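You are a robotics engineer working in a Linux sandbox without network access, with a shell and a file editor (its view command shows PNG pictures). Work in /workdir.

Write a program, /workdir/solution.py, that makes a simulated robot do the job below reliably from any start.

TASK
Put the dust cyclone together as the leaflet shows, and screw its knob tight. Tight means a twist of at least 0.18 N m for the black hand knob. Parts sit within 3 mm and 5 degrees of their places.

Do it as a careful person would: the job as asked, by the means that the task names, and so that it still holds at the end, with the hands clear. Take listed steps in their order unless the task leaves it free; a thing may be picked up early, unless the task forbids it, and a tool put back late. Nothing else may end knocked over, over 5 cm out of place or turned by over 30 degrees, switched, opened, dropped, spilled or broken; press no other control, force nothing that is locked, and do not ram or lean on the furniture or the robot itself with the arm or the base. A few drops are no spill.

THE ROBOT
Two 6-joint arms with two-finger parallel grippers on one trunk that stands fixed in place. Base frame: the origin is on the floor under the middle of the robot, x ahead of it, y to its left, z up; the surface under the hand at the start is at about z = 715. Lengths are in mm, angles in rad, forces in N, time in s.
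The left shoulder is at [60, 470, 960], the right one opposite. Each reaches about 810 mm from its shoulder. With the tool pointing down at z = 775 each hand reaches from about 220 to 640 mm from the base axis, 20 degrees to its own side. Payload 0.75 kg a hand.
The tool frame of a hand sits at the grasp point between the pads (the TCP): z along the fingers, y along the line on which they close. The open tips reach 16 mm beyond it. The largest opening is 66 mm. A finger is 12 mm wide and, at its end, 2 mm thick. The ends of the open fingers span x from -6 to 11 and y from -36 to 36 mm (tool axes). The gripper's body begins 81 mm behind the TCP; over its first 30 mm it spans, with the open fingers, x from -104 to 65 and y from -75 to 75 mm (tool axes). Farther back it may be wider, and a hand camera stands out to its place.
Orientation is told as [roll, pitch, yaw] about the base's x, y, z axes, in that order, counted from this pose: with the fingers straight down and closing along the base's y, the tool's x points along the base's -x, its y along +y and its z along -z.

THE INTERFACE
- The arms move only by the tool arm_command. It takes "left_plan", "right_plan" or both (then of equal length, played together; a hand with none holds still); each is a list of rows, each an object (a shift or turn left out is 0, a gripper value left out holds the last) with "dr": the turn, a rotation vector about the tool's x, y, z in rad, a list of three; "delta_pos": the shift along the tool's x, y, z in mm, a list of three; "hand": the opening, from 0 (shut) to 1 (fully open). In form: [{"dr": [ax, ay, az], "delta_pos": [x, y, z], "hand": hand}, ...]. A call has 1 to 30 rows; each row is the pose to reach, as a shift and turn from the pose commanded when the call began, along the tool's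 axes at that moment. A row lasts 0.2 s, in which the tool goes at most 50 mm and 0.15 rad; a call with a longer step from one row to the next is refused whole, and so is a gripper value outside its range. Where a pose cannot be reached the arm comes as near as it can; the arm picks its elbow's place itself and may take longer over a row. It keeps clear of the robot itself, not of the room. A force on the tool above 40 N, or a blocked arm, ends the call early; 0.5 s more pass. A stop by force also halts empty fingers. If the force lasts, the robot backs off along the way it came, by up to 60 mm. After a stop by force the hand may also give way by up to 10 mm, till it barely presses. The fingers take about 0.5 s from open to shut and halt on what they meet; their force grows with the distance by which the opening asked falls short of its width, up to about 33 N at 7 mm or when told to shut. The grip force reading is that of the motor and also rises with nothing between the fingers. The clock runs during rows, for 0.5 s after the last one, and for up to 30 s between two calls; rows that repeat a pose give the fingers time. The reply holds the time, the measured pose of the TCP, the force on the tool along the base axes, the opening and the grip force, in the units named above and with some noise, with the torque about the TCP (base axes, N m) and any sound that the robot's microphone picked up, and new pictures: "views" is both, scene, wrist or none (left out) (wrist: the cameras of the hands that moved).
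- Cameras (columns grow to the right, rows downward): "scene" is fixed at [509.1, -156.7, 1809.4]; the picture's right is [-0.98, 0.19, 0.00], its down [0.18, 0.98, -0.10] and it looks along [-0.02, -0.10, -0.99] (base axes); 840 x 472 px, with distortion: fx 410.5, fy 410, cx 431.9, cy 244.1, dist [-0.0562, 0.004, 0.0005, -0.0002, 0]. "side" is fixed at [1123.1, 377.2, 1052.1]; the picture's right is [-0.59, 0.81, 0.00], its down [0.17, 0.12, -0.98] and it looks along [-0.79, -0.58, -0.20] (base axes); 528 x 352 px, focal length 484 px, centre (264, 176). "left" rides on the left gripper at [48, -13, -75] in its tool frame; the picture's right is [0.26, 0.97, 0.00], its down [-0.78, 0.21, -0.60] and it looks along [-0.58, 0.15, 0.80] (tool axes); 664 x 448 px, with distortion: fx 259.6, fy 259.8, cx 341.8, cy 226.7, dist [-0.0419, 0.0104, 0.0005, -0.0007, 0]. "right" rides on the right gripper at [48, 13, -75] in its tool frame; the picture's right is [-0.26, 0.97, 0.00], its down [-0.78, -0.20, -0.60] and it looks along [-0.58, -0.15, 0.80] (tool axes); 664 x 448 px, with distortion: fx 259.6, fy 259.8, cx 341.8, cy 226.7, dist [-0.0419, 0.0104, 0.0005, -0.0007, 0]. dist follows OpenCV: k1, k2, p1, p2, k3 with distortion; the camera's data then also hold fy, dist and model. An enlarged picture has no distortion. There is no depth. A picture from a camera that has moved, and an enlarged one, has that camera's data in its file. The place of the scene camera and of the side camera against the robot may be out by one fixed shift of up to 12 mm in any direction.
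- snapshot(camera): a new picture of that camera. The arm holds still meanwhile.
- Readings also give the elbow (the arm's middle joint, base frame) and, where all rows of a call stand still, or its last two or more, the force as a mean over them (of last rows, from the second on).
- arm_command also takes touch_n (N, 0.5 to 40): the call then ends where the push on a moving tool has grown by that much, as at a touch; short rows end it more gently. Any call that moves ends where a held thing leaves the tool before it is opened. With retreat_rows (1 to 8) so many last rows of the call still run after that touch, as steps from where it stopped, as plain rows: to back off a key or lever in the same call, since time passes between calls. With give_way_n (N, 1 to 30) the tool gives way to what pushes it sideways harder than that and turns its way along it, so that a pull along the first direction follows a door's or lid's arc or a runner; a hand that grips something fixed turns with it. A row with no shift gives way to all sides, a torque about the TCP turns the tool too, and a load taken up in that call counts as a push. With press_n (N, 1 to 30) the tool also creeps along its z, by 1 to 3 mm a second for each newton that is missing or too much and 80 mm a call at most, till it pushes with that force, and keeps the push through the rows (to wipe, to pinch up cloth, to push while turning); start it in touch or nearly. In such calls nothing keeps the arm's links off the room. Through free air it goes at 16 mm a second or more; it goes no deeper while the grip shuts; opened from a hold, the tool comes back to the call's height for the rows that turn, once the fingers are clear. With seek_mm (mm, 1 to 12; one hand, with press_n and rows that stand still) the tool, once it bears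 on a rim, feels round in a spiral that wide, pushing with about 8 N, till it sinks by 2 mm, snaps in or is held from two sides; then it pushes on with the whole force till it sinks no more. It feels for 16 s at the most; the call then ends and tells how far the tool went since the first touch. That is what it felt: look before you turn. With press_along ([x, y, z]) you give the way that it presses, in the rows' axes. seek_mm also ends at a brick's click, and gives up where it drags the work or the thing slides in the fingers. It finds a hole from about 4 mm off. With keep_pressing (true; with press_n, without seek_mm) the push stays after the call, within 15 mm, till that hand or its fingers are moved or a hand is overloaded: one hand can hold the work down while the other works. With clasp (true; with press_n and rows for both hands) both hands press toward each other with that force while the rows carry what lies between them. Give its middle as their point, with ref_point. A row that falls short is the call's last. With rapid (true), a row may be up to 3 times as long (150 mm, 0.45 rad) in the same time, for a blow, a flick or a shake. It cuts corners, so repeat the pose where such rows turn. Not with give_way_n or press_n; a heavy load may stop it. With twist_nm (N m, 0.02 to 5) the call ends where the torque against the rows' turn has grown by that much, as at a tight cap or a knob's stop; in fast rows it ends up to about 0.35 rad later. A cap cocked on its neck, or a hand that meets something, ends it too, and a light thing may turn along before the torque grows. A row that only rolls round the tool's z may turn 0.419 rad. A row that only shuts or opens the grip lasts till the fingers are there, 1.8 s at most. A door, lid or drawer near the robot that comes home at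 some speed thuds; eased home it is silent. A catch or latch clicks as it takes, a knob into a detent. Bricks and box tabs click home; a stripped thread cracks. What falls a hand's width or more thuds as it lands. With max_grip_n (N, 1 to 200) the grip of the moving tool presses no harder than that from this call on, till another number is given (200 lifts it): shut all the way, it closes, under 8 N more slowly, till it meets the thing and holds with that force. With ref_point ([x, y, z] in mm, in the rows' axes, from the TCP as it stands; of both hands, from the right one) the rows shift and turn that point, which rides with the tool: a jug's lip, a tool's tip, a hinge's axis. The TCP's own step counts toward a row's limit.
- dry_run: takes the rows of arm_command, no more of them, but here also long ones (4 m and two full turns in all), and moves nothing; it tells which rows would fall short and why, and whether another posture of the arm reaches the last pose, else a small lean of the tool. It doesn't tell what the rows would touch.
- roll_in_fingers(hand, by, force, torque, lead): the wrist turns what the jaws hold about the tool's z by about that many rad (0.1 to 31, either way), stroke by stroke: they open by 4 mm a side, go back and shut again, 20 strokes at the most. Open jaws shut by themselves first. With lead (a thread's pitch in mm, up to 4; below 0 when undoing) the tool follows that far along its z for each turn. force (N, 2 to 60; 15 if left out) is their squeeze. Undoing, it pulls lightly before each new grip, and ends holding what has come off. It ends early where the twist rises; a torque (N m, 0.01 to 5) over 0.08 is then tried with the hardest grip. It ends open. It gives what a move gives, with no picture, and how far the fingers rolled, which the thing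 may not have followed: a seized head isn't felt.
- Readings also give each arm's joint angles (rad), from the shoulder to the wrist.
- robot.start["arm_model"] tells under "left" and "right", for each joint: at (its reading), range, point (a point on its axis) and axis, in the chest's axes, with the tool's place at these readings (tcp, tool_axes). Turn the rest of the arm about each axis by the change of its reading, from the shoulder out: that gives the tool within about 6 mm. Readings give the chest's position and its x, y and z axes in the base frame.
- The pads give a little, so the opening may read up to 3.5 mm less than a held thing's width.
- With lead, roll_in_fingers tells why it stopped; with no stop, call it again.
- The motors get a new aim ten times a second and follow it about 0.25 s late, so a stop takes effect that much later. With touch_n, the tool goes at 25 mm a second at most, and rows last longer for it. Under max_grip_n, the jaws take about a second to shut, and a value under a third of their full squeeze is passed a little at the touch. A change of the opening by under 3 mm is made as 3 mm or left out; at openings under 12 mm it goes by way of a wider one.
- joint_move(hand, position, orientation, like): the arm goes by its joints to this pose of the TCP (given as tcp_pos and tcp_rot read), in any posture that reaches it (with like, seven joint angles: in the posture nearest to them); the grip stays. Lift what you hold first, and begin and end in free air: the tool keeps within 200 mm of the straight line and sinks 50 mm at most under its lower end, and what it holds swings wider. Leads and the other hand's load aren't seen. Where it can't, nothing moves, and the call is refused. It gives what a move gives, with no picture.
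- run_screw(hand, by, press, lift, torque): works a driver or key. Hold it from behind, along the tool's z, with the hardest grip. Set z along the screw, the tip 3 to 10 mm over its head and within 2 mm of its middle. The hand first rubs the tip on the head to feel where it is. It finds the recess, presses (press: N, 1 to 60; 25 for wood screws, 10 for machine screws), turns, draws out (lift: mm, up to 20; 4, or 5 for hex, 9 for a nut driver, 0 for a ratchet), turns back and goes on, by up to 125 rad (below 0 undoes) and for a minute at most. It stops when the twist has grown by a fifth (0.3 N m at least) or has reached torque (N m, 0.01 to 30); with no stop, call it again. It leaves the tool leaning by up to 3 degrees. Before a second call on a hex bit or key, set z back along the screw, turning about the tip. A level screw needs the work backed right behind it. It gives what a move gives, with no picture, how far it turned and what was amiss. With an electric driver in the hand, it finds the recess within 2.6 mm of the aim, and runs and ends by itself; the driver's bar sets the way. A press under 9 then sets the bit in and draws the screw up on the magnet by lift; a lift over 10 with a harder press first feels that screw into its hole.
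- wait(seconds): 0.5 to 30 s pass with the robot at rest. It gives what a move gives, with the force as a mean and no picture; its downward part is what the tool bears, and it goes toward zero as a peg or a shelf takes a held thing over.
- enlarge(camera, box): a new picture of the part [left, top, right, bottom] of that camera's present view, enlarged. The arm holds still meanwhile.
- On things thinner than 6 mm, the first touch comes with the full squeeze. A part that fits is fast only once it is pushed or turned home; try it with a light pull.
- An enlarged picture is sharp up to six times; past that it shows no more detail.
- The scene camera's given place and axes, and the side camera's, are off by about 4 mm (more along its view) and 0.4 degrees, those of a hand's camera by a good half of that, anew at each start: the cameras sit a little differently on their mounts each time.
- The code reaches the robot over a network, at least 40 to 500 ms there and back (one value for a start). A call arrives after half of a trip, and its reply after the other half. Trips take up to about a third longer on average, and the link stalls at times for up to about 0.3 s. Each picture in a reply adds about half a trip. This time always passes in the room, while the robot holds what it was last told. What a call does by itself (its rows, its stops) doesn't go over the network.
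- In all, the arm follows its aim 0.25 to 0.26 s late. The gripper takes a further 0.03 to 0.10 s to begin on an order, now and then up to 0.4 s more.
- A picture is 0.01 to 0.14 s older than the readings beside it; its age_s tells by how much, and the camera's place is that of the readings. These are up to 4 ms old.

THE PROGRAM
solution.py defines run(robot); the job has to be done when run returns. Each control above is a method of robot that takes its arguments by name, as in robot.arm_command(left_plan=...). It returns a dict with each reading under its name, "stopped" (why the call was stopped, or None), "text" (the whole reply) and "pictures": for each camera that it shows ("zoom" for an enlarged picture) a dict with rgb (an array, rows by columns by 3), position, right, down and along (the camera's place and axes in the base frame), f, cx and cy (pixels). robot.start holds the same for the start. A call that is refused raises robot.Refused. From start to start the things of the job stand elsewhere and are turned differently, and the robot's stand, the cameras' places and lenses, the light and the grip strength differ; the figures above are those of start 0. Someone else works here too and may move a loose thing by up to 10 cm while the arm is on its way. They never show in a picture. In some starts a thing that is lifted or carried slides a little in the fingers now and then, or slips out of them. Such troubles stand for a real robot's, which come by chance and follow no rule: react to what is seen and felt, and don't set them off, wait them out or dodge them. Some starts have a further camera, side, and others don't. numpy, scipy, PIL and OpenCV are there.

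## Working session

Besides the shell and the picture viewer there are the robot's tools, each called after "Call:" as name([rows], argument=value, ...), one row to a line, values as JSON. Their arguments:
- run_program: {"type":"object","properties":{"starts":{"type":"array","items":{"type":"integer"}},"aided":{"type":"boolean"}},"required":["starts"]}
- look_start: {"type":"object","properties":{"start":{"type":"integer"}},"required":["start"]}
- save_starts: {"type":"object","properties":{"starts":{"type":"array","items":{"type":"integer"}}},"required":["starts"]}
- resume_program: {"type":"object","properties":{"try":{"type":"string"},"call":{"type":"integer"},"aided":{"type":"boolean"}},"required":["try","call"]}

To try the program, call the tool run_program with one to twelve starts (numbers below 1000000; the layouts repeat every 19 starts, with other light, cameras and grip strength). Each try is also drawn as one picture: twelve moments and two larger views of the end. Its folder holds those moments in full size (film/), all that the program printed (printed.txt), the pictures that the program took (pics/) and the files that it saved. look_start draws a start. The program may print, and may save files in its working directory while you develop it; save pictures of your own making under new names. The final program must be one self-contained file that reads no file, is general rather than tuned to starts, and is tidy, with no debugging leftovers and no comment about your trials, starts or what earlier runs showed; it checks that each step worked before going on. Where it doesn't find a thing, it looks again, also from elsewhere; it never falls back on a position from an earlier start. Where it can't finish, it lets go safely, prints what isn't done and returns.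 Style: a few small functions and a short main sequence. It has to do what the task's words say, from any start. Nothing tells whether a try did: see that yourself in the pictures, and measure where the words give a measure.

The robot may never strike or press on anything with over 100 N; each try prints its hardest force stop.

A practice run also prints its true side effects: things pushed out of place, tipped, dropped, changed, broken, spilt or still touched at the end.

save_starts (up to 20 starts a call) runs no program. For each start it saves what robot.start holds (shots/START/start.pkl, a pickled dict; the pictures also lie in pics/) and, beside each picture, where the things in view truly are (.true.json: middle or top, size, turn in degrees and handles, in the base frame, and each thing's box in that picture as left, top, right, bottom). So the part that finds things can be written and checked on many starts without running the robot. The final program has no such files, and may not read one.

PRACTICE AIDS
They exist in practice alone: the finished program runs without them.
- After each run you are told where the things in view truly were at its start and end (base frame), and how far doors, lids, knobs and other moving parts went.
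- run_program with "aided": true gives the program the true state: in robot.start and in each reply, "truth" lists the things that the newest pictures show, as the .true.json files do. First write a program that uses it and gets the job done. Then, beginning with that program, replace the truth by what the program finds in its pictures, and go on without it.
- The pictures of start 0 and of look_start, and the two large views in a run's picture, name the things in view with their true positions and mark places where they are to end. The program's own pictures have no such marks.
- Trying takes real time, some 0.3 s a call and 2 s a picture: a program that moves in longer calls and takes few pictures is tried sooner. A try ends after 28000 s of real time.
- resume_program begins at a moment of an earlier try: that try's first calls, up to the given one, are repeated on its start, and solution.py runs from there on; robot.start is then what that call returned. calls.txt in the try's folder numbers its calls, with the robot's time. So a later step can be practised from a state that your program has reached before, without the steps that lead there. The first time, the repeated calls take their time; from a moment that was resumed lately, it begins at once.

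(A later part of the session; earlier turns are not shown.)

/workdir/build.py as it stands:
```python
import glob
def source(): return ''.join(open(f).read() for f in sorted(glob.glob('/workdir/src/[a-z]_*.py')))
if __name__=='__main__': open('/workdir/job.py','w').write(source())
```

```bash
cd /workdir; python3 build.py 2>/dev/null; sed -n 1,420p job.py
```

```text
"""Puts the dust cyclone together: cone, filter, sleeve and dome on the foot's post, then the knob.

Lengths are in mm and angles in rad; a pose is a 4 x 4 matrix in the base frame. Every part is a
solid of revolution whose pose is found by fitting its outline to a hand camera's picture.
"""
import contextlib
import itertools
from dataclasses import dataclass

import cv2
import numpy as np
from scipy.spatial.transform import Rotation

X, Y, Z = np.eye(3)
TABLE, BOARD = 715.0, 727.0  # heights of the table top and of the job board


class Trouble(Exception):
    """A step did not work and may be tried again."""


class Failure(Exception):
    """The job cannot be finished."""


# ---------------------------------------------------------------- geometry

def unit(v):
    return v / np.linalg.norm(v, axis=-1, keepdims=True)


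def pose(place=(0, 0, 0), turn=(0, 0, 0)):
    """The pose with this origin and this rotation vector or matrix."""
    turn, T = np.array(turn, float), np.eye(4)
    T[:3, :3], T[:3, 3] = turn if turn.ndim == 2 else cv2.Rodrigues(turn)[0], place
    return T


def apply(T, points):
    return np.asarray(points) @ T[:3, :3].T + T[:3, 3]


def rotvec(T):
    return Rotation.from_matrix(T[:3, :3]).as_rotvec()


def between(A, B):
    """B as seen from A."""
    return np.linalg.inv(A) @ B


def turned(T, turn, pivot):
    """T turned about a point of the base frame."""
    return pose(pivot, turn) @ pose(-np.asarray(pivot)) @ T


def aligned(T, like):
    """T spun about its own axis till it faces as the other pose does."""
    R = between(T, like)
    return T @ pose(turn=np.arctan2(R[1, 0] - R[0, 1], R[0, 0] + R[1, 1]) * Z)


def lean(T):
    return np.arccos(np.clip(T[2, 2], -1, 1))


def gap(A, B):
    return np.linalg.norm(A[:3, 3] - B[:3, 3])


# ---------------------------------------------------------------- the parts

SHARP, SMOOTH, LOBED = range(3)  # kinds of corner in a section: only the smooth one shows no rim
ROUND = np.radians(np.arange(0, 360, 2))


def ring(radius, height, kind, angles):
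    radius = radius + (.72 * np.cos(9 * angles) if kind == LOBED else 0)
    return np.stack(np.broadcast_arrays(radius * np.cos(angles), radius * np.sin(angles), height), -1)


class Shape:
    """A solid of revolution about z. A section is a loop of corners (radius, height, kind)."""

    def __init__(self, sections, solids=None):
        self.sections = [np.array([(*c, SHARP)[:3] for c in s], float) for s in sections]
        self.solids = self.sections if solids is None else solids
        self.radius, self.height = np.concatenate(self.sections)[:, :2].max(0)
        self.inside = np.zeros((1500, 300), np.uint8)  # the section at 5 cells a millimetre
        for solid in self.solids:
            cv2.fillPoly(self.inside, [np.int32((np.array(solid)[:, :2] + [0, 140]) * 80)], 1, shift=4)
        self.inside = cv2.erode(self.inside, np.ones((3, 3), np.uint8))
        rims, self.walls = [], []
        for section in self.sections:
            for (r, h, kind), above in zip(section, np.roll(section, -1, 0)):
                if r > 0 and kind != SMOOTH:
                    count = int(np.clip(3 * r, 20, 90)) * (2 if kind == LOBED else 1)
                    rims.append(ring(r, h, kind, np.linspace(0, 2 * np.pi, count, False)[:, None] + [0, .01]))
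                if above[1] > h + 1.5 and min(r, above[0]) > 0:
                    low = ring(r, h, kind, ROUND)
                    rise = ring(*above, ROUND) - low
                    self.walls.append((low, rise, np.cross(low - ring(r, h, kind, ROUND - .035), rise)))
        self.rim_lines = np.concatenate(rims)

    def distance(self, points):
        """How far points lie outside the shape, with its hollows and undercuts filled."""
        r, h = np.concatenate(self.sections)[:, :2].T
        out, up = np.hypot(points[..., :1], points[..., 1:2]), points[..., 2:]
        return np.hypot(np.maximum(out - r, 0), up - np.clip(up, 0, h)).min(-1)

    def lowest(self, T):
        """The height of the shape's lowest point in this pose."""
        r, h = np.concatenate(self.sections)[:, :2].T
        return T[2, 3] + np.min(h * np.cos(lean(T)) - r * np.sin(lean(T)))

    def rims(self, T):
        """Points on all of the shape's rims."""
        return apply(T, np.concatenate([ring(*corner, ROUND[::8]) for corner in np.concatenate(self.sections)]))

    def edges(self, eye):
        """Points on the rims and silhouettes that an eye sees, and a neighbour along the edge of each."""
        lines = [self.rim_lines]
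        for low, rise, normals in self.walls:
            facing = (normals * (eye - low)).sum(1) > 0
            share = (np.arange(1, rise[0, 2] - .5, 2)[:, None] / rise[0, 2] + [0, .01])[..., None]
            lines += [low[k] + share * rise[k] for k in np.flatnonzero(facing != np.roll(facing, 1))]
        lines = np.concatenate(lines)
        ray = lines[:, :1] + unit(eye - lines[:, :1]) * np.arange(.7, 130, 1.5)[:, None]
        column = np.minimum(np.hypot(ray[..., 0], ray[..., 1]) * 5 + .5, 299).astype(int)
        row = np.clip(ray[..., 2] * 5 + 700.5, 0, 1499).astype(int)
        return lines[~self.inside[row, column].any(1)]


@dataclass(eq=False)
class Part:
    """A part of the cyclone. Heights on the post are those of its underside over the board."""
    name: str
    shape: Shape
    stack: Shape = None  # what the foot looks like once the part is on it
    width: float = 0  # between the fingers
    grip: float = 0  # how high up the pads hold it
    mouth: float = 0  # how high up its narrow opening begins
    narrow: float = 0  # where that opening meets the stack
    release: float = 0  # where it is let go
    seat: float = 0  # where it comes to rest
    rests: tuple = ()  # the tilts, in degrees, at which it can lie when fallen over
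    redness: tuple = (-9, 9)  # the range of log(red / blue) in pictures of it
    lightest: float = 999  # and the most green
    pose: np.ndarray = None  # where it was last known to be
    lost: bool = True
    seated: bool = False


FOOT = Shape([[(0, 0), (46, 0), (46, 32.8), (42.1, 32.8, 1), (42.1, 40), (40.9, 41.3), (38.3, 41.3), (38.3, 5),
               (7.1, 5), (7.1, 104.8), (3.9, 108), (3.9, 137.4, 1), (3, 140), (0, 140)]])
CONE = Shape([[(7.35, 0), (17.1, 0), (17.1, 3, 1), (27, 32, 1), (27, 44), (7.35, 44)]])
FILTER = Shape([[(7.4, 0), (23.5, 0), (23.5, 2.8), (22.8, 2.8, 1), (22.8, 49.2, 1), (23.5, 49.2), (23.5, 51.3),
                 (22.8, 52), (8.4, 52), (7.4, 50)]])
SLEEVE = Shape([[(24, 0), (27, 0), (27, 52), (24.65, 52), (24, 49.7)]])
DOME = Shape([[(42.6, 0, 1), (46, 0), (46, 68), (24, 80), (24, 94), (4.55, 94), (4.55, 80, 1), (23, 79, 1),
               (42.6, 66, 1)]], solids=[[(4.55, 80), (24, 80), (24, 94), (4.55, 94)]])
KNOB = Shape([[(5.45, 0), (11, 0), (11, 6.8), (16.15, 6.8, 2), (16.15, 18.9, 2), (14.35, 20.6, 2), (0, 20.6), (0, 15),
               (4.4, 15, 1), (4.4, 1)]])

CLOSED = Shape([[(0, 0), (46, 0), (46, 33), (46, 101), (24, 113), (24, 127), (3.9, 127), (3.9, 137.4, 1), (3, 140),
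                 (0, 140)]])


def make_parts():
    """The parts in the leaflet's order."""
    with_cone = Shape(FOOT.sections + [CONE.sections[0] + 5.5 * Y])
    with_filter = Shape(FOOT.sections + [[(7.1, 49, 1), (23.5, 49, 1), (23.5, 100.7), (7.1, 100.7, 1)]])
    with_sleeve = Shape(FOOT.sections + [[(7.1, 49, 1), (27, 49, 1), (27, 101), (24.65, 101), (22.8, 101),
                                          (7.1, 101, 1)]])
    return [Part("cone", CONE, with_cone, 54, 40, 0, 140, 18, 5.5, (25, 75, 180), (.35, 9)),
            Part("filter", FILTER, with_filter, 46, 42, 0, 140, 50, 49, (25, 90), (-9, .5)),
            Part("sleeve", SLEEVE, with_sleeve, 54, 42, 0, 101, 50, 49, (25, 90), (-9, .6)),
            Part("dome", DOME, CLOSED, 48, 89, 80, 60, 33, 33, (20, 90, 130, 180)),
            Part("knob", KNOB, CLOSED, 33, 14, 0, 140, 134, 135, (20, 49, 90, 180), (-.4, .35), 120)]

# ---------------------------------------------------------------- seeing

FAINT, LIKELY, SEEN, SURE = .33, .42, .5, .6  # shares of an outline that the picture bears out

# Straight edges of a finger in the tool frame, with y counted from half the opening.
FINGER = np.array([[(-2.7, .4, 17.1), (7.4, .4, 17.1)], [(-2.7, .4, 17.1), (-23.3, 6, -41)],
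                   [(7.4, .4, 17.1), (17.9, 5.5, -36)], [(1.2, 2.1, -1.3), (-13.2, 6, -41)],
                   [(1.2, 2.1, -1.3), (8.1, 5.5, -36)], [(7.4, 1.8, 17.1), (17.9, 25.5, -36)]])


def finger_edges(width):
    edges = FINGER + width / 2 * Y
    return np.array([edges, edges * [1, -1, 1]])


def camera_pose(picture):
    return pose(picture["position"], np.c_[picture["right"], picture["down"], picture["along"]])


def project(lens, points):
    """Pixels of points that are given in the camera's frame."""
    xy = points[..., :2] / np.maximum(points[..., 2:], 1)
    k1, k2 = lens.get("dist", (0, 0))[:2]
    r2 = (xy ** 2).sum(-1, keepdims=True)
    return xy * (1 + k1 * r2 + k2 * r2 ** 2) * [lens["f"], lens.get("fy", lens["f"])] + [lens["cx"], lens["cy"]]


def sample(image, pixels):
    return cv2.remap(image, np.float32(pixels), None, cv2.INTER_LINEAR, borderMode=cv2.BORDER_REPLICATE)


def doubled(normals):
    """Directions as vectors at twice their angle, so that opposite ones are alike."""
    return np.stack([normals[..., 0] ** 2 - normals[..., 1] ** 2, 2 * normals[..., 0] * normals[..., 1]], -1)


def weights(pixels, normals, spacing):
    """How much each point of an outline counts: crowded points less, and both directions of the picture alike."""
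    _, cell, count = np.unique(np.int32(pixels / spacing) @ [1, 4096], return_inverse=True, return_counts=True)
    spread = normals.T / count[cell] @ normals + np.eye(2) / 10
    return (normals @ np.linalg.inv(spread) * normals).sum(1) / count[cell] / 2


def reduced(picture, factor):
    """An enlarged picture made smaller by a factor."""
    rgb = cv2.resize(np.float32(picture["rgb"]), None, fx=factor, fy=factor, interpolation=cv2.INTER_AREA)
    middle = {c: (picture[c] + .5) * factor - .5 for c in ("cx", "cy")}
    return dict(picture, rgb=rgb, f=picture["f"] * factor, **middle)


class View:
    """A hand camera's picture with the true poses of the camera and the tool."""

    def __init__(self, picture, camera, tool, width=None):
        self.lens, self.camera, self.tool = picture, camera, tool
        self.rgb = np.float32(picture["rgb"])
        self.log = cv2.GaussianBlur(np.log(self.rgb + 25), (0, 0), .8)
        self.fields = {}
        self.free = np.zeros(self.rgb.shape[:2], np.uint8)  # where no finger and no border is
        self.free[3:-3, 3:-3] = 1
        for finger in finger_edges(width) if width is not None else ():
            corners = np.r_[finger[:, 0], finger[:, 1], finger[:, 1] * 1.4 - finger[:, 0] * .4]
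            self.hide(apply(tool, corners))

    def hide(self, points):
        """Leaves out the part of the picture that a thing with these corners covers."""
        hull = cv2.convexHull(np.int32(np.clip(self.pixels(points), -5000, 5000)))
        cv2.fillConvexPoly(self.free, hull, 0)
        cv2.polylines(self.free, [hull], True, 0, 7)
        self.fields.clear()

    def pixels(self, points):
        return project(self.lens, (points - self.camera[:3, 3]) @ self.camera[:3, :3])

    def scale(self, point):
        """Pixels a millimetre at this point."""
        return self.lens["f"] / ((point - self.camera[:3, 3]) @ self.camera[:3, 2])

    def shows(self, pixels):
        column, row = np.int32(np.clip(pixels, 0, np.array(self.free.shape[::-1]) - 1)).T
        return self.free[row, column] > 0

    def may_show(self, part, T):
        """Whether a part in this pose is mostly in sight, and the picture has its colour there."""
        pixels = self.pixels(part.shape.rims(T))
        inside = np.zeros_like(self.free)
        cv2.fillConvexPoly(inside, cv2.convexHull(np.int32(np.clip(pixels, -5000, 5000))), 1)
        if self.shows(pixels).mean() < .7 or not (inside & self.free).any():
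            return False
        red, green, blue = np.median(self.rgb[inside & self.free > 0], 0) + 10
        return green < part.lightest and part.redness[0] < np.log(red / blue) < part.redness[1]

    def trace(self, lines):
        """The points of these edges that are in sight, their pixels and the edges' normals there."""
        pixels = self.pixels(lines)
        seen = self.shows(pixels[:, 0])
        return lines[seen, 0], pixels[seen, 0], unit(pixels[seen, 1] - pixels[seen, 0])[:, ::-1] * [-1, 1]

    def outline(self, shape, T):
        return self.trace(apply(T, shape.edges(between(T, self.camera)[:3, 3])))

    def field(self, shrink):
        """Where edges run and which way, in the picture made smaller by a factor."""
        if shrink not in self.fields:
            small, free = (cv2.resize(image, None, fx=1 / shrink, fy=1 / shrink, interpolation=cv2.INTER_AREA)
                           for image in (self.log, self.free))
            gradient = np.stack([cv2.Sobel(small, -1, 1, 0), cv2.Sobel(small, -1, 0, 1)], -1) / 8
            strength = (gradient ** 2).sum((2, 3))[..., None] + .025 ** 2
            self.fields[shrink] = cv2.GaussianBlur(doubled(gradient).sum(2) / strength, (0, 0), .8) * free[..., None]
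        return self.fields[shrink]

    def nearest_edges(self, pixels, normals, spread):
        """For each pixel, how far along its normal the likeliest edge lies, and how clear that is."""
        steps = np.arange(-int(2.5 * spread) - 3, int(2.5 * spread) + 4)
        across = pixels[:, None] + normals[:, None] * steps[:, None]
        strips = np.array([sample(self.log, across + normals[:, None, ::-1] * [k, -k]) for k in (-3, -1, 1, 3)])
        slopes = (strips[:, :, 2:] - strips[:, :, :-2]) / 2
        slope = np.linalg.norm(slopes.mean(0), axis=2)
        unevenness = slopes.var(0).sum(2)[:, 1:-1]
        before, here, after = slope[:, :-2], slope[:, 1:-1], slope[:, 2:]
        peak = (here >= before) & (here > after)
        offset = steps[2:-2] + peak * (before - after) / (2 * np.minimum(before + after - 2 * here, -1e-9))
        clear = peak * here ** 2 / (here ** 2 + 3 * unevenness + .015 ** 2)
        best = np.arange(len(pixels)), np.argmax(clear * np.exp(-.5 * (offset / spread) ** 2), 1)
        return offset[best], clear[best]


def search(view, shape, T, reach):
    """Slides the outline over the picture by up to reach mm: the best score and its pose, at the same height."""
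    points, pixels, normals = view.outline(shape, T)
    if len(points) < 30:
        return 0, T
    middle, eye = points.mean(0), view.camera[:3, 3]
    shrink = max(1, round(.7 * view.scale(middle)))
    margin = int(reach * view.scale(middle) / shrink) + 1
    cells = np.int32((pixels + .5) / shrink)
    (left, top), (width, height) = cells.min(0), np.ptp(cells, axis=0) + 1
    stencil = np.zeros((height, width, 2), np.float32)
    shares = weights(pixels, normals, 3 * view.scale(middle)) * len(cells) / (len(cells) + 20)
    np.add.at(stencil, (cells[:, 1] - top, cells[:, 0] - left), doubled(normals) * shares[:, None])
    field = cv2.copyMakeBorder(view.field(shrink), margin, margin + 1, margin, margin + 1, cv2.BORDER_CONSTANT)
    scores = cv2.matchTemplate(field[top:top + height + 2 * margin, left:left + width + 2 * margin], stencil,
                               cv2.TM_CCORR)
    _, score, _, best = cv2.minMaxLoc(scores)
    ray = middle - eye + view.camera[:3, :2] @ (np.array(best) - margin) * shrink / view.scale(middle)
    return score, pose(eye - middle + ray * (middle - eye)[2] / ray[2]) @ T


def fit(view, shape, T, upright=False):
    """Pulls the outline onto the picture's edges: the share of it that is borne out, and the pose."""
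    for spread in (5, 4, 3, 2, 2, 1.5, 1.5):
        points, pixels, normals = view.outline(shape, T)
        if len(points) < 30:
            return 0, T
        offset, clear = view.nearest_edges(pixels, normals, spread)
        middle = points.mean(0)
        motions = [X, Y, Z] + [np.cross(axis, points - middle) / 50 for axis in (X, Y, Z)]
        effect = np.stack([((view.pixels(points + m / 10) - pixels) * normals).sum(1) * 10 for m in motions], 1)
        damping, step = np.diag([.01] * 3 + [1e9 if upright else .1] * 2 + [.1]), np.zeros(6)
        for _ in range(5):
            weight = clear / (1 + (2 * (offset - effect @ step) / spread) ** 2) ** 2
            step = np.linalg.solve(effect.T * weight @ effect + damping, effect.T @ (weight * offset))
        T = pose(step[:3]) @ turned(T, step[3:] / 50, middle)
    borne_out = clear / (1 + ((offset - effect @ step) / .9) ** 4)
    return weights(pixels, normals, 3 * view.scale(middle)) @ borne_out, T


def locate(view, shape, T, reach, sway=0, upright=False):
    """The quality and pose of a shape that lies within reach mm and sway rad of T."""
    middle = apply(T, shape.height / 2 * Z)
    ray = unit(middle - view.camera[:3, 3])
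    sways = np.linspace(-sway, sway, 2 * int(np.ceil(sway * shape.height / 5)) + 1)
    depths = np.linspace(-1, 1, 2 * int(np.ceil(min(reach, 12) / 4)) + 1) * min(reach, 12)
    spins = np.radians(np.arange(0, 40, 8)) if shape is KNOB else [0]
    guesses = [pose(ray * depth) @ turned(T, T[:3, :2] @ (a, b), middle) @ pose(turn=spin * Z)
               for a, b, depth, spin in itertools.product(sways, sways, depths, spins)]
    found = sorted((search(view, shape, guess, reach) for guess in guesses), key=lambda f: -f[0])
    found = sorted((search(view, shape, guess, 3) for _, guess in found[:12]), key=lambda f: -f[0])
    return max((fit(view, shape, guess, upright) for _, guess in found[:5]), key=lambda f: f[0])


def recognise(view, shape, T, reach, sway=.4):
    """As locate, but a shape that is tilted or only half fits is also tried leaning otherwise."""
    found = locate(view, shape, T, reach)
    if found[0] < SURE and (found[0] > .28 or lean(T) > .2):
        found = max(found, locate(view, shape, T, reach, sway), key=lambda f: f[0])
    return found


def mount_error(view, width):
    """How far the camera sits from its stated place on the tool, told by where it sees the fingers."""
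    ends = finger_edges(width).reshape(-1, 1, 2, 3)
    share = (np.linspace(.1, .9, 14)[:, None] + [0, .01])[..., None]
    lines = (ends[:, :, :1] * (1 - share) + ends[:, :, 1:] * share).reshape(-1, 2, 3)
    error = np.zeros(3)
    for step, count in ((1, 9), (.25, 4)):
        points, _, normals = view.trace(apply(view.tool, lines - error))
        shifts = step * np.array(list(itertools.product(range(-count, count + 1), repeat=3)))
        pixels = view.pixels(points - (shifts @ view.tool[:3, :3].T)[:, None])
        shrink = 2 if step == 1 else 1
        scores = (sample(view.field(shrink), (pixels + .5) / shrink - .5) * doubled(normals)).sum((1, 2))
        error = error + shifts[scores.argmax()]
    return error


def candidates(view, part, tilts, area, level):
    """The likeliest poses of a part that rests, at one of these tilts, on a level within an area."""
    turns = [tilt * np.array([np.cos(a), np.sin(a), 0]) for tilt in np.radians(tilts)
             for a in np.linspace(0, 2 * np.pi, int(15 * np.sin(tilt) + 1.5), False)]
    shape, found, best = part.shape, [], []
    for x, y, turn in itertools.product(*(np.arange(low + 25, high + 25, 50) for low, high in area), turns):
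        T = pose((x, y, 0), turn) @ pose(-shape.height / 2 * Z)
        T = pose((level - shape.lowest(T)) * Z) @ T
        if view.shows(view.pixels(shape.rims(T))).mean() > .5:
            found.append(search(view, shape, T, 30))
    found = (T for _, T in sorted(found, key=lambda f: -f[0])[:200] if view.may_show(part, T))
    for _, T in sorted((search(view, shape, T, 10) for T in itertools.islice(found, 30)), key=lambda f: -f[0]):
        if all(gap(T, other) > 20 or T[:3, 2] @ other[:3, 2] < .5 for other in best):
            best.append(T)
    return best[:5]

# ---------------------------------------------------------------- the arms

UPPER_ARM, FOREARM, HAND, CRANK = 305.9, 300.0, 199.7, .1959
FRICTION = np.array([4.5, 11, 7, 4, 3, 5]) / 1000  # how far each joint trails its aim
REACH = 598.0  # the longest stretch from shoulder to wrist that is used
OPEN = 66.0
GRIP = np.array([2.4, 0, 10])  # the middle of the pads, in the tool frame


class Arm:
    """An arm whose joint offsets and camera mount are worked out from its own pictures."""

    def __init__(self, robot, side):
        self.robot, self.side, self.sign = robot, side, 1 if side == "right" else -1
        model = robot.start["arm_model"][side]
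        self.shoulder = np.add(model["point"][1], robot.start["chest position"])
        self.limits = np.delete(model["range"], 2, 0).T
        self.offsets, self.sightings, self.parked = np.zeros(6), [], False
        self.part = self.held = None  # a held part and its pose in the tool frame
```

```bash
cd /workdir; sed -n 420,760p job.py
```

```text
        self.part = self.held = None  # a held part and its pose in the tool frame
        self.read(robot.start)
        self.aim = self.joints.copy()
        self.lens = robot.start["pictures"][side]
        view = View(self.lens, camera_pose(self.lens), self.pose)
        self.stated_mount = between(self.pose, view.camera)
        self.mount = pose(mount_error(view, self.width)) @ self.stated_mount

    def forward(self, q):
        swing, pitch = pose(self.shoulder, self.sign * q[0] * Z), pose(turn=(q[1] + CRANK) * Y)
        wrist = swing @ pitch @ pose(UPPER_ARM * Z, (q[2] - CRANK) * Y) @ pose(FOREARM * Z, self.sign * q[3] * Z)
        return wrist @ pose(turn=q[4] * Y) @ pose(HAND * Z, self.sign * q[5] * Z)

    def stretch(self, T):
        """The distance from the shoulder to the wrist."""
        return np.linalg.norm(apply(T, -HAND * Z) - self.shoulder)

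    def inverse(self, T):
        x, y, z = apply(T, -HAND * Z) - self.shoulder
        bend = np.arccos(np.clip((self.stretch(T) ** 2 - UPPER_ARM ** 2 - FOREARM ** 2)
                                 / (2 * UPPER_ARM * FOREARM), -1, 1))
        upper = np.arctan2(np.hypot(x, y), z) - np.arctan2(FOREARM * np.sin(bend), UPPER_ARM + FOREARM * np.cos(bend))
        swing = np.arctan2(y, x)
        R = between(pose(turn=swing * Z) @ pose(turn=(upper + bend) * Y), T)
        wrist = np.arctan2(R[1, 2], R[0, 2]), np.arccos(np.clip(R[2, 2], -1, 1)), np.arctan2(R[2, 1], -R[2, 0])
        return np.array([swing, upper - CRANK, bend + CRANK, *wrist]) * [self.sign, 1, 1, self.sign, 1, self.sign]

    def strain(self, T):
        """A cost that grows toward the ends of the arm's reach and of its joints' ranges."""
        q, stretch = self.inverse(T), self.stretch(T)
        if stretch > REACH or (np.abs(q - self.limits.mean(0)) > np.ptp(self.limits, axis=0) / 2 - .15).any():
            return np.inf
        return np.exp((stretch - 590) / 12) + .1 * (q[3] ** 2 + q[5] ** 2) + np.exp((.45 - q[4]) * 8)

    def levers(self, q, point):
        """How a point of the tool moves with each joint."""
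        moved = [apply(self.forward(q + turn), point) for turn in np.eye(6) / 1000]
        return (moved - apply(self.forward(q), point)).T * 1000

    def read(self, reply):
        """Takes in a reply. The finely told place of the tool sharpens the coarsely told joints."""
        q = np.delete(reply[self.side + "_joint angles"], 2)
        J, miss = self.levers(q, np.zeros(3)), reply[self.side + "_tcp_pos"] - self.forward(q)[:3, 3]
        self.joints = q + J.T @ np.linalg.solve(J @ J.T + 250 ** 2 * np.eye(3), miss)
        self.width, self.reply = reply[self.side + "_width"], reply

    @property
    def pose(self):
        return self.forward(self.joints + self.offsets)

    def look(self, shape=None, T=None, margin=0):
        """A picture from the hand's camera: all of it, or enlarged round a shape."""
        if shape is None:
            picture = self.robot.snapshot(camera=self.side)["pictures"][self.side]
        else:
            points = shape.rims(between(self.pose @ self.mount, T))
            depth = max(points[:, 2].mean(), 50)
            pixels, pad = project(self.lens, points), margin * self.lens["f"] / depth
            size = np.array(self.lens["rgb"].shape[1::-1])
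            low = np.clip(pixels.min(0) - pad, 0, size - 60)
            high = np.clip(pixels.max(0) + pad, low + 60, size)
            picture = self.robot.enlarge(camera=self.side, box=[int(v) for v in (*low, *high)])["pictures"]["zoom"]
            picture = reduced(picture, min(1, 4 * depth / picture["f"]))
        self.joints = self.inverse(camera_pose(picture) @ np.linalg.inv(self.stated_mount))
        return View(picture, self.pose @ self.mount, self.pose, self.width)

    def send(self, rows, **options):
        self.read(self.robot.arm_command(**{self.side + "_plan": rows}, **options))
        if self.reply["stopped"]:
            self.aim = self.joints
            raise Trouble(f"the {self.side} arm was {self.reply['stopped'].split(';')[0]}")

    def command(self, path, speed):
        """Sends the aim through these poses, by at most speed mm a row."""
        poses = [self.forward(self.aim)]
        for end in path:
            start = poses[-1]
            shift, turn = end[:3, 3] - start[:3, 3], rotvec(between(start, end))
            count = int(max(np.linalg.norm(shift) / speed, np.linalg.norm(turn) / .14)) + 1
            poses += [pose(shift * s) @ start @ pose(turn=turn * s) for s in np.arange(1, count + 1) / count]
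        for first in range(0, len(poses) - 1, 20):
            steps = [between(poses[first], T) for T in poses[first + 1:first + 21]]
            self.send([{"delta_pos": T[:3, 3].tolist(), "dr": rotvec(T).tolist()} for T in steps])
        self.aim = self.joints + np.clip(self.inverse(path[-1]) - self.joints, -1.3 * FRICTION, 1.3 * FRICTION)

    def step(self, goal, speed=15):
        """One straight move, with the aim put ahead by each joint's friction."""
        change = self.inverse(goal) - self.joints - self.offsets
        change = (change + FRICTION * np.sign(change)) * (np.abs(change) > .0015)
        self.command([self.forward(self.joints + change)], speed)

    def move(self, goal, within=4.0, point=GRIP, speed=15, tries=8):
        """Moves till a point of the tool is at its goal, and tells how far off it is; the height counts half."""
        for _ in range(tries):
            self.step(goal, speed)
            miss = np.linalg.norm((apply(self.pose, point) - apply(goal, point)) * [1, 1, .5])
            if miss < within:
                break
        return miss

    def roll(self, angle):
        """Turns the last joint alone to this angle about the fingers."""
        change = angle - self.sign * self.aim[5]
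        count = int(abs(change) / .35) + 1
        self.send([{"dr": [0, 0, change * (k + 1) / count]} for k in range(count)])
        self.aim = np.r_[self.aim[:5], self.sign * angle]

    @property
    def twist(self):
        """The torque that the last joint gives about the fingers, with its friction."""
        return -self.pose[:3, 2] @ self.reply[self.side + "_torque"]

    def rise(self, height):
        if self.pose[2, 3] < height - 10:
            self.move(self.within_reach(pose((height - self.pose[2, 3]) * Z) @ self.pose), 15, speed=20)

    def travel(self, goal, height, within=4):
        """A long move by the joints, with the tool no lower than a height on the way."""
        def raised(T, z):
            return pose(max(0, z - T[2, 3]) * Z) @ T

        self.rise(height)
        start, end = self.aim, self.inverse(self.within_reach(raised(goal, height))) - self.offsets
        count = int(max(np.abs(end - start).sum() / .13, np.abs(end - start)[:3].max() / .05)) + 2
        path = [self.forward(start + (end - start) * (1 - np.cos(np.pi * s)) / 4 + (end - start) * s / 2)
                for s in np.arange(1, count + 1) / count]
        floor = np.linspace(self.forward(start)[2, 3], path[-1][2, 3], count + 1)[1:]
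        self.command([self.within_reach(raised(T, z), 603) for T, z in zip(path, floor)], 48)
        self.move(goal, within, speed=25)

    def within_reach(self, T, limit=595):
        """T drawn in toward the shoulder, level, as far as the arm's length asks."""
        out = apply(T, -HAND * Z) - self.shoulder
        excess = np.hypot(*out[:2]) - np.sqrt(limit ** 2 - out[2] ** 2)
        return pose(-max(0, excess) * unit(out * [1, 1, 0])) @ T

    def holds(self):
        return self.part is not None and abs(self.width - self.part.width) < 4

    def fingers(self, width, force=200):
        self.send([{"hand": float(np.clip(width / OPEN, 0, 1))}] * 2, max_grip_n=force)


def calibrate(arms):
    """Finds the joint offsets with which all sightings show the foot upright, on the board and in one place."""
    def foot(arm, offsets, joints, seen):
        T = arm.forward(joints + offsets) @ seen
        return np.r_[apply(T, 100 * Z), 200 * T[:2, 2]]

    for _ in range(3):
        rows, wanted = [np.diag([30] * 12 + [0, 0, .5])], [np.r_[-30 * arms[0].offsets, -30 * arms[1].offsets, 0, 0, 0]]
        for k, arm in enumerate(arms):
            for sighting in arm.sightings:
                now, row = foot(arm, arm.offsets, *sighting), np.zeros((5, 15))
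                row[:, 6 * k:6 * k + 6] = np.transpose([foot(arm, arm.offsets + d / 1000, *sighting) - now
                                                        for d in np.eye(6)]) * 1000
                row[:3, 12:] = -np.eye(3)
                rows.append(row)
                wanted.append(np.array([0, 0, BOARD + 100, 0, 0]) - now)
        change = np.linalg.lstsq(np.concatenate(rows), np.concatenate(wanted), rcond=None)[0]
        for k, arm in enumerate(arms):
            arm.offsets = arm.offsets + change[6 * k:6 * k + 6]
    return pose(change[12:] + BOARD * Z)



# ---------------------------------------------------------------- planning

# Boxes, by their corners as seen from the middle of the foot.
DECK = np.array([(-144, -270, -99), (67, 270, 0)])  # the job board
SPOUT = np.array([(-90, -32, 0), (0, 32, 35)])  # the foot's spout with its jig
FIXTURES = [DECK, SPOUT,
            [(-999, -999, -99), (999, 999, TABLE - BOARD)],
            [(-160, -999, -99), (120, -285, 258)],  # the leaflet
            [(108, 48, -99), (999, 999, 25)],  # the sockets
            [(148, -999, -99), (999, 999, 27)],  # the plug and its cord
            [(140, -999, -99), (999, -200, 190)]]  # the hand vacuum
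STAND = [(-999, -999, 820), (203, 999, 888)]  # the robot's own, in the base frame

# The hand as balls (x, y, z, radius) in the tool frame; a finger's y counts from half the opening.
FINGER_BALLS = [(2.4, 1, 13, 4), (2, 4, 0, 8), (0, 9, -20, 13), (0, 14, -45, 18)]
BODY_BALLS = ([(x, y, z, 4) for x in (-17, 0, 17) for y in np.linspace(-72, 72, 9) for z in (-84, -104)]
              + [(0, y, -105, 26) for y in (-30, 0, 30)] + [(52, y, -82, 17) for y in (-14, 14)]
              + [(x, y, -120, 28) for x in (-45, -82) for y in (-12, 12)] + [(0, 0, z, 40) for z in (-150, -200)])


class Room:
    """What a hand has to keep clear of: round things by their shapes, the rest as boxes."""

    def __init__(self, middle, things):
        self.things, self.boxes = things, np.array([*(middle + FIXTURES), STAND])

    def clearance(self, tools, width=OPEN):
        """For each tool pose, the least distance between the hand and the room."""
        fingers = [(x, side * (y + width / 2), z, r) for x, y, z, r in FINGER_BALLS for side in (-1, 1)]
        balls = np.array(fingers + BODY_BALLS)
        points = np.einsum("nij,bj->nbi", tools[:, :3, :3], balls[:, :3]) + tools[:, None, :3, 3]
        away = [np.linalg.norm(points - np.clip(points, low, high), axis=-1) for low, high in self.boxes]
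        away += [shape.distance(apply(np.linalg.inv(T), points)) for shape, T in self.things]
        return (np.min(away, 0) - balls[:, 3]).min(1)


def view_pose(arm, target, distance, tilt, swing=0):
    """A tool pose from which the camera sees a point clear of the fingers; it leans as far as the reach asks."""
    out = target - arm.shoulder
    for more in np.arange(0, 1, .05):
        T = pose(target, (np.arctan2(out[1], out[0]) + swing) * Z) @ pose(turn=(np.pi - tilt - more) * Y)
        T = T @ pose(distance * np.array([.24, .07 * arm.sign, -.97]) - arm.mount[:3, 3])
        if arm.stretch(T) < 580:
            break
    return T


def from_above(arm, point):
    """A tool pose with the pads at a point, as near upright as it can be with the elbow bent enough to hold still."""
    out = point - arm.shoulder
    for tilt in np.arange(0, .5, .005):
        T = pose(point, np.arctan2(out[1], out[0]) * Z) @ pose(turn=(np.pi - tilt) * Y) @ pose(-GRIP * Z)
        if arm.inverse(T)[2] - arm.offsets[2] > .63:
            break
    return T


def approach(arm, T):
    """The poses that a hand passes on its way to and from a grip."""
    return [T, T @ pose(-60 * Z)] + [arm.within_reach(pose(up * Z) @ T, 570) for up in (70, 140)]


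def grasp(height, tilt):
    """The tool's pose on a part: the pads at this height, the fingers tilted against its axis."""
    return pose(height * Z, (np.pi - tilt) * Y) @ pose(-GRIP)


def best_hold(arm, room, part, T, hold, path):
    """The cost and the tool pose of the best way round to hold a part at T; path lists the tool poses to pass."""
    grips = [T @ pose(turn=spin * Z) @ hold for spin in np.arctan2(T[2, 1], T[2, 0]) + ROUND[::5]]
    tools = np.array([path(grip) for grip in grips if grip[2, 2] < -.4])
    if not len(tools):
        return np.inf, None
    clear = room.clearance(tools.reshape(-1, 4, 4), min(OPEN, part.width + 16)).reshape(len(tools), -1).min(1)
    costs = [max(map(arm.strain, way)) + np.exp((6 - c) / 4) if c > 1 else np.inf for way, c in zip(tools, clear)]
    return min(costs), tools[np.argmin(costs), 0]


# ---------------------------------------------------------------- the job

CARRY = BOARD + 185  # the height at which a part's underside, or an empty hand, travels
LOOKOUTS = [(-60, -110), (30, -110), (-60, 130), (30, 130), (-130, 230), (90, 230), (90, -40), (-130, -170)]
SLANTS = np.array([.6, .85, 1, 1.2])  # how far the hand may lean to stand a part up
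TWIST = .27  # N m to which the knob is tightened, well over the .18 that is asked
STROKE = 2.6  # how far the wrist rolls to either side
PITCH, LOOSE = 1.25, 127.7  # the thread's pitch; the knob's height when it is just clear of the dome


class Job:
    def __init__(self, robot):
        self.robot = robot
        self.arms = [Arm(robot, "left"), Arm(robot, "right")]
        self.arm = self.arms[0]  # the one at work
        self.parts, self.foot = make_parts(), Part("foot", FOOT)
        self.middle = np.array([400, 0, BOARD])  # of the work place; the foot's place once that is known

    def park(self, arm):
        if not arm.parked:
            arm.travel(pose(arm.shoulder + [330, arm.sign * 90, 110], np.pi * Y), CARRY + 70, 30)
            arm.parked = True

    def use(self, arm):
        """Sets an arm to work, with the other one out of its way."""
        self.park(self.arms[arm is self.arms[0]])
        self.arm, arm.parked = arm, False
        return arm

    def things(self, without=None):
        """The shapes and poses of all that is known to stand about."""
        return [(p.shape, p.pose) for p in [self.foot] + self.parts if not (p.lost or p.seated or p is without)]

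    # finding things

    def look_down(self, place, swing):
        """A wide view of a place from the arm on that side, with the known things left out."""
        arm = self.use(self.arms[int(place[1] < self.middle[1])])
        target = self.middle + np.clip(place - self.middle, [-130, -170, 0], [90, 230, 0])
        tilt = np.clip((target[0] - 300) / 380 - .24, -.3, .3)
        arm.travel(view_pose(arm, target, 380, tilt, swing * arm.sign), CARRY, 30)
        view = arm.look()
        for shape, T in self.things():
            view.hide(shape.rims(T))
        if not self.foot.lost:
            view.hide(self.middle + list(itertools.product(*SPOUT.T)))
        return view

    def grounded(self, part, eye):
        """A part's pose, drawn toward the eye that saw it by as much as it seemed sunk into the board or the table."""
        middle = apply(part.pose, part.shape.height / 2 * Z)
        on_board = (np.abs(middle - self.middle - DECK.mean(0)) < np.ptp(DECK, axis=0) / 2)[:2].all()
        sunk = self.middle[2] + (0 if on_board else TABLE - BOARD) - part.shape.lowest(part.pose)
        return pose((eye - middle) * max(sunk, 0) / (eye - middle)[2]) @ part.pose

    def spot(self, view, part, tilts):
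        """Takes a part as found if it shows in this wide view and an enlarged one bears it out."""
        x, y, level = self.middle
        slack = 13 if self.arm.sightings else 46
        best, sway = (LIKELY, .1) if part is self.foot else (SEEN, .4)
        for T in candidates(view, part, tilts, [(x - 190, x + 140), (y - 300, y + 360)], level - 6):
            if best < SURE:
                quality, T = recognise(self.arm.look(part.shape, T, 20), part.shape, T, 12, sway)
                if quality > best and view.may_show(part, T) and abs(part.shape.lowest(T) - level + 8) < slack:
                    part.pose, part.lost, best = T, False, quality
        if not part.lost:
            view.hide(part.shape.rims(part.pose))
            if self.arm.sightings:
                part.pose = self.grounded(part, view.camera[:3, 3])

    def find(self, parts):
        """Looks for lost parts from one place after another. At first they are taken to be standing."""
        near = [part.pose[:3, 3] for part in parts if part.pose is not None]
        places = [self.middle + [x, y, 0] for x, y in LOOKOUTS]
        looks = [(place, -.5, False) for place in places[:4] if not near]
        looks += [(place, swing, True) for swing in (-.5, .2) for place in near + places]
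        for place, swing, fallen in looks:
            if any(part.lost for part in parts):
                view = self.look_down(place, swing)
                for part in filter(lambda p: p.lost, parts):
                    self.spot(view, part, (0, *part.rests) if fallen else (0,))
        if any(part.lost for part in parts):
            raise Failure("not found: " + ", ".join(part.name for part in parts if part.lost))

    def calibrate(self, arm):
        """Views the foot from several sides to learn where the arm truly is."""
        for tilt, swing in ((.15, 0), (.45, .6), (.45, -.6), (0, 0), (.3, .3), (.3, -.3)):
            if len(arm.sightings) < 4:
                self.use(arm).travel(view_pose(arm, apply(self.foot.pose, 60 * Z), 260, tilt, swing), CARRY + 10, 15)
                reach, sway = (20, .04) if arm.sightings else (55, .1)
                view = arm.look(FOOT, self.foot.pose, reach + 5)
                _, rough = locate(view, FOOT, self.foot.pose, reach, sway)
                quality, T = locate(view, FOOT, rough, 12, .04)
                if quality > SEEN:
                    arm.sightings.append((arm.joints, between(arm.pose, T)))
                    self.foot.pose = calibrate(self.arms)
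                    self.middle = self.foot.pose[:3, 3]
```

```bash
cd /workdir; sed -n 760,1080p job.py
```

```text
                    self.middle = self.foot.pose[:3, 3]
        if len(arm.sightings) < 3:
            self.foot.lost = True
            raise Trouble(f"the {arm.side} hand's camera does not make out the foot")

    def survey(self):
        self.find([self.foot])
        for arm in self.arms[::-1]:
            self.calibrate(arm)
        self.find(self.parts)
        return True

    def sight(self, part, reach):
        """Takes a thing's pose anew as the arm sees it in its present posture, which cancels the arm's errors."""
        view = self.arm.look(part.shape, part.pose, reach + 8)
        quality = 0
        if part is self.foot:
            quality, T = locate(view, part.shape, pose(part.pose[:3, 3]), reach, upright=True)
        if quality < LIKELY:
            quality, T = recognise(view, part.shape, part.pose, reach, .1 if part is self.foot else .4)
        part.lost = quality < (FAINT if part is self.foot or part.seated else LIKELY)
        if part.lost:
            raise Trouble(f"the {part.name} is no longer where it was")
        part.pose = T

    def in_hand(self):
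        """Measures the held part's pose in the tool frame."""
        arm, part = self.arm, self.arm.part
        view = arm.look(part.shape, arm.pose @ arm.held, 16)
        found = locate(view, part.shape, view.tool @ arm.held, 4)
        if found[0] < SURE:
            found = max(found, locate(view, part.shape, view.tool @ arm.held, 14, .3), key=lambda f: f[0])
        if found[0] < FAINT or not arm.holds():
            raise Trouble(f"the {part.name} does not sit in the hand")
        arm.held = between(view.tool, found[1])

    def follow_stack(self):
        """Takes the stack's place anew where enough of it shows past the held part."""
        arm, foot = self.arm, self.foot
        view = arm.look(foot.shape, foot.pose, 10)
        view.hide(arm.part.shape.rims(view.tool @ arm.held))
        quality, T = locate(view, foot.shape, foot.pose, 6, upright=True)
        if quality > SURE and len(view.outline(foot.shape, T)[0]) > 70:
            foot.pose = T

    def over_foot(self, part):
        return np.hypot(*apply(between(self.foot.pose, part.pose), part.shape.height / 2 * Z)[:2]) < 50

    def is_seated(self, part):
        """Looks at the stack, if need be from two places. A part that sits askew on it gets that pose."""
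        arm, seat = self.arm, self.foot.pose @ pose(part.seat * Z)
        highest = 3.5 + max(0, self.middle[2] - self.foot.pose[2, 3])  # the foot cannot lie under the board's level
        for again in (False, True):
            if again:
                arm.travel(view_pose(arm, apply(self.foot.pose, 90 * Z), 220, .3), CARRY + 10, 15)
            view = arm.look(part.stack, self.foot.pose, 25)
            quality, part.pose = locate(view, part.shape, seat, 8)
            x, y, z = between(seat, part.pose)[:3, 3]
            if quality > LIKELY and np.hypot(x, y) < 9 and -10 < z < highest and lean(between(seat, part.pose)) < .07:
                part.lost = False
                return True
        quality, part.pose = max((recognise(view, part.shape, pose(up * Z) @ seat, 25) for up in range(0, 110, 22)),
                                 key=lambda f: f[0])
        part.lost = quality < SEEN
        return False

    # planning

    def plan(self, part):
        """The arm for a part and its tool poses at the pick and on the post, if a hand can get at it. The last pose
        is None if the part has to be stood up and gripped anew first."""
        room, direct, by_stages = Room(self.middle, self.things(part)), [], []
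        seat = self.foot.pose @ pose(part.release * Z)
        tilts = np.radians([5, -5, 15, 25, *range(-150, 160, 10)])
        for arm, tilt, lower in itertools.product(self.arms, tilts, (0, 5) if lean(part.pose) > 2 else (0,)):
            hold = grasp(part.grip - lower, tilt)
            cost, there = best_hold(arm, room, part, part.pose, hold, lambda T: approach(arm, T))
            by_stages.append((cost + (tilt / .5 - .2) ** 2, arm, there, None))
            if -.55 < tilt < .72:
                more, here = best_hold(arm, room, part, seat, hold, lambda T: [T, pose((150 - part.release) * Z) @ T])
                direct.append((cost + more + (tilt / .3) ** 2, arm, there, here))
        for plans, limit in ((direct, 12), (by_stages, np.inf)):
            cost, *plan = min(plans, key=lambda p: p[0])
            if cost < limit:
                return plan
        return None

    def next_move(self, part):
        """The part to move and the plan for it. It goes to a free place first if it sits askew on the stack; if it
        is hemmed in, a neighbour does."""
        spaces = {p: p.shape.distance(apply(np.linalg.inv(p.pose), part.shape.rims(part.pose))).min()
                  for p in self.parts if not (p.lost or p.seated)}
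        for other in sorted(spaces, key=lambda p: (p is not part, spaces[p])):
            plan = spaces[other] < 50 and self.plan(other)
            if plan:
                return other, plan[0], plan[1], plan[2] if other is part and not self.over_foot(part) else None
        part.lost = True
        raise Trouble(f"no hand gets at the {part.name}")

    def free_place(self):
        """A tool pose that puts the held part on a free place of the board, as near upright as it can."""
        arm, part = self.arm, self.arm.part
        room, plans = Room(self.middle, self.things()), []
        tilt = np.arctan2(-arm.held[0, 2], -arm.held[2, 2])
        for x, y in itertools.product((-105, -65, -25, 15), (-215, -165, -115, 115, 165, 215)):
            T = pose(self.middle + [x, y, 0])
            space = min(shape.distance(between(S, T)[:3, 3] + 10 * Z) for shape, S in room.things) - part.shape.radius
            for slant in np.unique(np.clip(tilt, -SLANTS, SLANTS)) if space > 15 else ():
                cost, tool = best_hold(arm, room, part, T, grasp(part.grip, slant), lambda S: approach(arm, S))
                plans.append((cost + 10 * abs(tilt - slant) + 30 / space + np.exp((250 - T[0, 3]) / 15), tool))
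        cost, tool = min(plans, key=lambda p: p[0], default=(np.inf, None))
        if cost == np.inf:
            raise Failure(f"there is no free place for the {part.name}")
        return pose((self.middle[2] - part.shape.lowest(tool @ arm.held)) * Z) @ tool

    # handling

    def pick(self, part, tool):
        arm, planned, hold = self.arm, part.pose, between(part.pose, tool)
        arm.travel(tool @ pose(-60 * Z), CARRY)
        arm.fingers(part.width + 16)
        for reach, back, within in ((15, 26, 2), (5, 0, 1.5)):
            self.sight(part, reach)
            if np.linalg.norm(part.pose[:3, 2] - planned[:3, 2]) > .15:
                raise Trouble(f"the {part.name} lies otherwise than it seemed")
            if arm.move(aligned(part.pose, planned) @ hold @ pose(-back * Z), within, speed=8, tries=4) > 6:
                raise Trouble(f"the hand does not get to the {part.name}")
        arm.fingers(0)
        arm.part, arm.held, part.lost = part, between(arm.pose, part.pose), True
        if not arm.holds():
            raise Trouble(f"the fingers missed the {part.name}")
        arm.step(pose(40 * Z) @ arm.pose, 10)
        self.in_hand()

    def release(self, rise):
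        arm = self.arm
        arm.fingers(arm.part.width + 9)
        arm.part.pose, arm.part = arm.pose @ arm.held, None
        arm.step(arm.within_reach(pose(rise * Z) @ arm.pose, REACH + 2), 10)

    def set_down(self):
        arm, part, tool = self.arm, self.arm.part, self.free_place()
        arm.travel(pose(25 * Z) @ tool, CARRY + part.shape.height + 10)
        self.in_hand()
        tool = pose((self.middle[2] - part.shape.lowest(tool @ arm.held)) * Z) @ tool
        arm.move(pose(6 * Z) @ tool, 2, speed=6, tries=3)
        arm.step(pose(-1 * Z) @ tool, 3)
        self.release(50)
        part.lost = lean(part.pose) > .1

    def place(self, facing):
        """Lowers the held part onto the stack. Where it meets a rim it is lifted and tried a little aside."""
        arm, part = self.arm, self.arm.part

        def tool(height, aside=np.zeros(3)):
            return aligned(self.foot.pose @ pose(height * Z + aside), facing @ arm.held) @ np.linalg.inv(arm.held)

        def mouth():
            return apply(between(self.foot.pose, arm.pose @ arm.held), part.mouth * Z) - part.mouth * Z

        arm.travel(arm.within_reach(tool(165), REACH), tool(CARRY - BOARD)[2, 3])
        self.in_hand()
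        stray = np.zeros(3)
        for k in range(12):
            aside = .55 * np.sqrt(max(k - 1, 0)) * np.array([np.cos(2.4 * k), np.sin(2.4 * k), 0])
            arm.move(tool(part.narrow + 5, aside - stray), .8, apply(arm.held, part.mouth * Z), 8, 10)
            arm.step(tool(part.narrow - 6, aside - stray), 3)
            landed = mouth()
            if landed[2] > part.narrow - 4:
                arm.step(tool(part.narrow - 7, aside), 3)
            self.in_hand()
            print("peck", k, aside, landed, mouth())  # DEBUG
            if mouth()[2] < part.narrow - 3:
                break
            stray += .5 * (landed - aside) * [1, 1, 0]
            arm.step(pose(9 * Z) @ arm.pose, 5)
            self.follow_stack()
        else:
            raise Trouble(f"the {part.name} does not go onto the stack")
        for _ in range(7):
            if mouth()[2] > part.release + 2.5:
                arm.step(tool(max(mouth()[2] - 25, part.release), aside), 6)
        print("end", mouth())  # DEBUG
        self.release(max(25, 150 - part.release - part.grip))

    def let_go(self):
        """Puts down what the hand still holds after a mishap, and draws the open hand up."""
        arm = self.arm
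        if arm.holds():
            arm.rise(arm.pose[2, 3] + self.middle[2] + 165 - arm.part.shape.lowest(arm.pose @ arm.held))
            self.set_down()
        elif arm.part:
            self.release(0)
        if arm.width < OPEN - 5:
            arm.fingers(OPEN)
        arm.rise(CARRY)

    def install(self, part):
        """Tells whether a part is in its seat; if it is not, takes it a step on its way there."""
        if not part.seated and self.over_foot(part) and self.is_seated(part):
            part.seated, self.foot.shape = True, part.stack
        self.find([self.foot])
        if part.seated:
            return True
        self.find([part])
        part, arm, there, here = self.next_move(part)
        print(part.name, arm.side, np.degrees([lean(part.pose), np.pi - lean(there), np.pi - lean(here) if here is not None else -1]))  # DEBUG
        self.use(arm)
        if here is not None:
            arm.travel(pose((max(part.narrow + 5, 160 - part.grip) - part.release) * Z) @ here, CARRY)
            self.sight(self.foot, 10)
        self.pick(part, there)
        if here is None:
            self.set_down()
        else:
            self.place(here)
        return False

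    # screwing

    def hover(self, knob):
        """Measures the stack and the knob from above, in one posture; tells how high the knob is on the post."""
        self.arm.travel(from_above(self.arm, apply(self.foot.pose, 177 * Z)), self.middle[2] + 175)
        self.sight(self.foot, 10)
        knob.pose, knob.seated = self.foot.pose @ pose(131 * Z), False
        self.sight(knob, 10)
        knob.seated = True
        print("knob at", between(self.foot.pose, knob.pose)[:3, 3], np.degrees(lean(self.foot.pose)).round(1))  # DEBUG
        return between(self.foot.pose, knob.pose)[2, 3]

    def pinch(self, knob, angle, force):
        """Rolls the open hand back, sets its axis on the knob's and grips; tells the friction of that roll."""
        arm = self.arm
        arm.roll(-angle)
        friction = -arm.twist
        for _ in range(3):
            self.sight(knob, 8)
            nudge = np.clip((self.foot.pose - knob.pose)[:2, 3], -1, 1)  # back toward where the foot stood
            tool = aligned(from_above(arm, knob.pose[:3, 3] + [*nudge, 10]), arm.pose)
            if np.linalg.norm((tool - arm.pose)[:3, 3] * [1, 1, .5]) < 2:
                break
            arm.move(tool, 1, np.zeros(3), tries=3)
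        print("stroke", round(angle, 2), between(self.foot.pose, knob.pose)[:3, 3], np.degrees(lean(knob.pose)).round(1), "lean", round(180 - np.degrees(lean(arm.pose)), 1), "in tool", between(arm.pose, knob.pose)[:3, 3], round(friction, 2))  # DEBUG
        arm.fingers(0, force)
        if abs(arm.width - knob.width) > 4:
            raise Trouble("the fingers missed the knob")
        return max(friction, .08)

    def spin_down(self, knob):
        """Runs the knob down with a grip too light to rock the stack, till it nearly bears or the grip slips."""
        height = self.hover(knob)
        for _ in range(12):
            stroke = min(STROKE, (height - LOOSE) * np.pi / PITCH)
            if stroke < .4:
                return
            self.pinch(knob, stroke, 4)
            try:
                self.arm.roll(stroke)
            except Trouble:
                print("slipped")  # DEBUG
                return
            finally:
                self.arm.fingers(knob.width + 13)
            height = (height + between(self.foot.pose, knob.pose)[2, 3]) / 2 - stroke * PITCH / np.pi

    def tighten(self, knob):
        """One short stroke in small steps with the hardest grip; tells whether the knob came to bear the twist."""
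        arm, wanted, twists = self.arm, self.pinch(knob, .4, 200) + TWIST, [0]
        for angle in np.arange(-.36, .45, .04):
            arm.roll(angle)
            twists.append(arm.twist)
            print("  twist", round(angle, 2), round(arm.twist, 2), arm.width)  # DEBUG
            if np.mean(twists[-2:]) > wanted:
                break
        arm.fingers(knob.width + 13)
        return np.mean(twists[-2:]) > wanted

    def screw(self, knob):
        """Tells whether the knob has been brought to lie tight on the dome."""
        self.use(min(self.arms, key=lambda a: np.linalg.norm(a.shoulder - self.middle))).fingers(knob.width + 13)
        self.spin_down(knob)
        return any(self.tighten(knob) for _ in range(14)) and self.hover(knob) < 129.5

    def fasten(self, knob):
        return self.install(knob) and self.screw(knob)

    def persist(self, step, *arguments):
        """Repeats a step, each time with a free hand, till it reports success."""
        for _ in range(14):
            try:
                self.let_go()
                if step(*arguments):
                    return
            except (Trouble, self.robot.Refused) as trouble:
                print(f"Trying again: {trouble}.")
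        raise Failure("too many attempts")

    def withdraw(self):
        self.let_go()
        for arm in self.arms:
            self.park(arm)
        return True


def run(robot):
    job = Job(robot)
    *stacked, knob = job.parts
    steps = [("find the parts", job.survey),
             *[(f"put the {part.name} on", job.install, part) for part in stacked],
             ("put the knob on and screw it tight", job.fasten, knob),
             ("draw the hands clear", job.withdraw)]
    try:
        while steps:
            job.persist(*steps[0][1:])
            steps.pop(0)
        print("The cyclone is put together and its knob is tight.")
    except Failure as failure:
        print(f"Stopped: {failure}. Not done: {', '.join(name for name, *_ in steps)}.")
        with contextlib.suppress(Failure):
            job.persist(job.withdraw)
```

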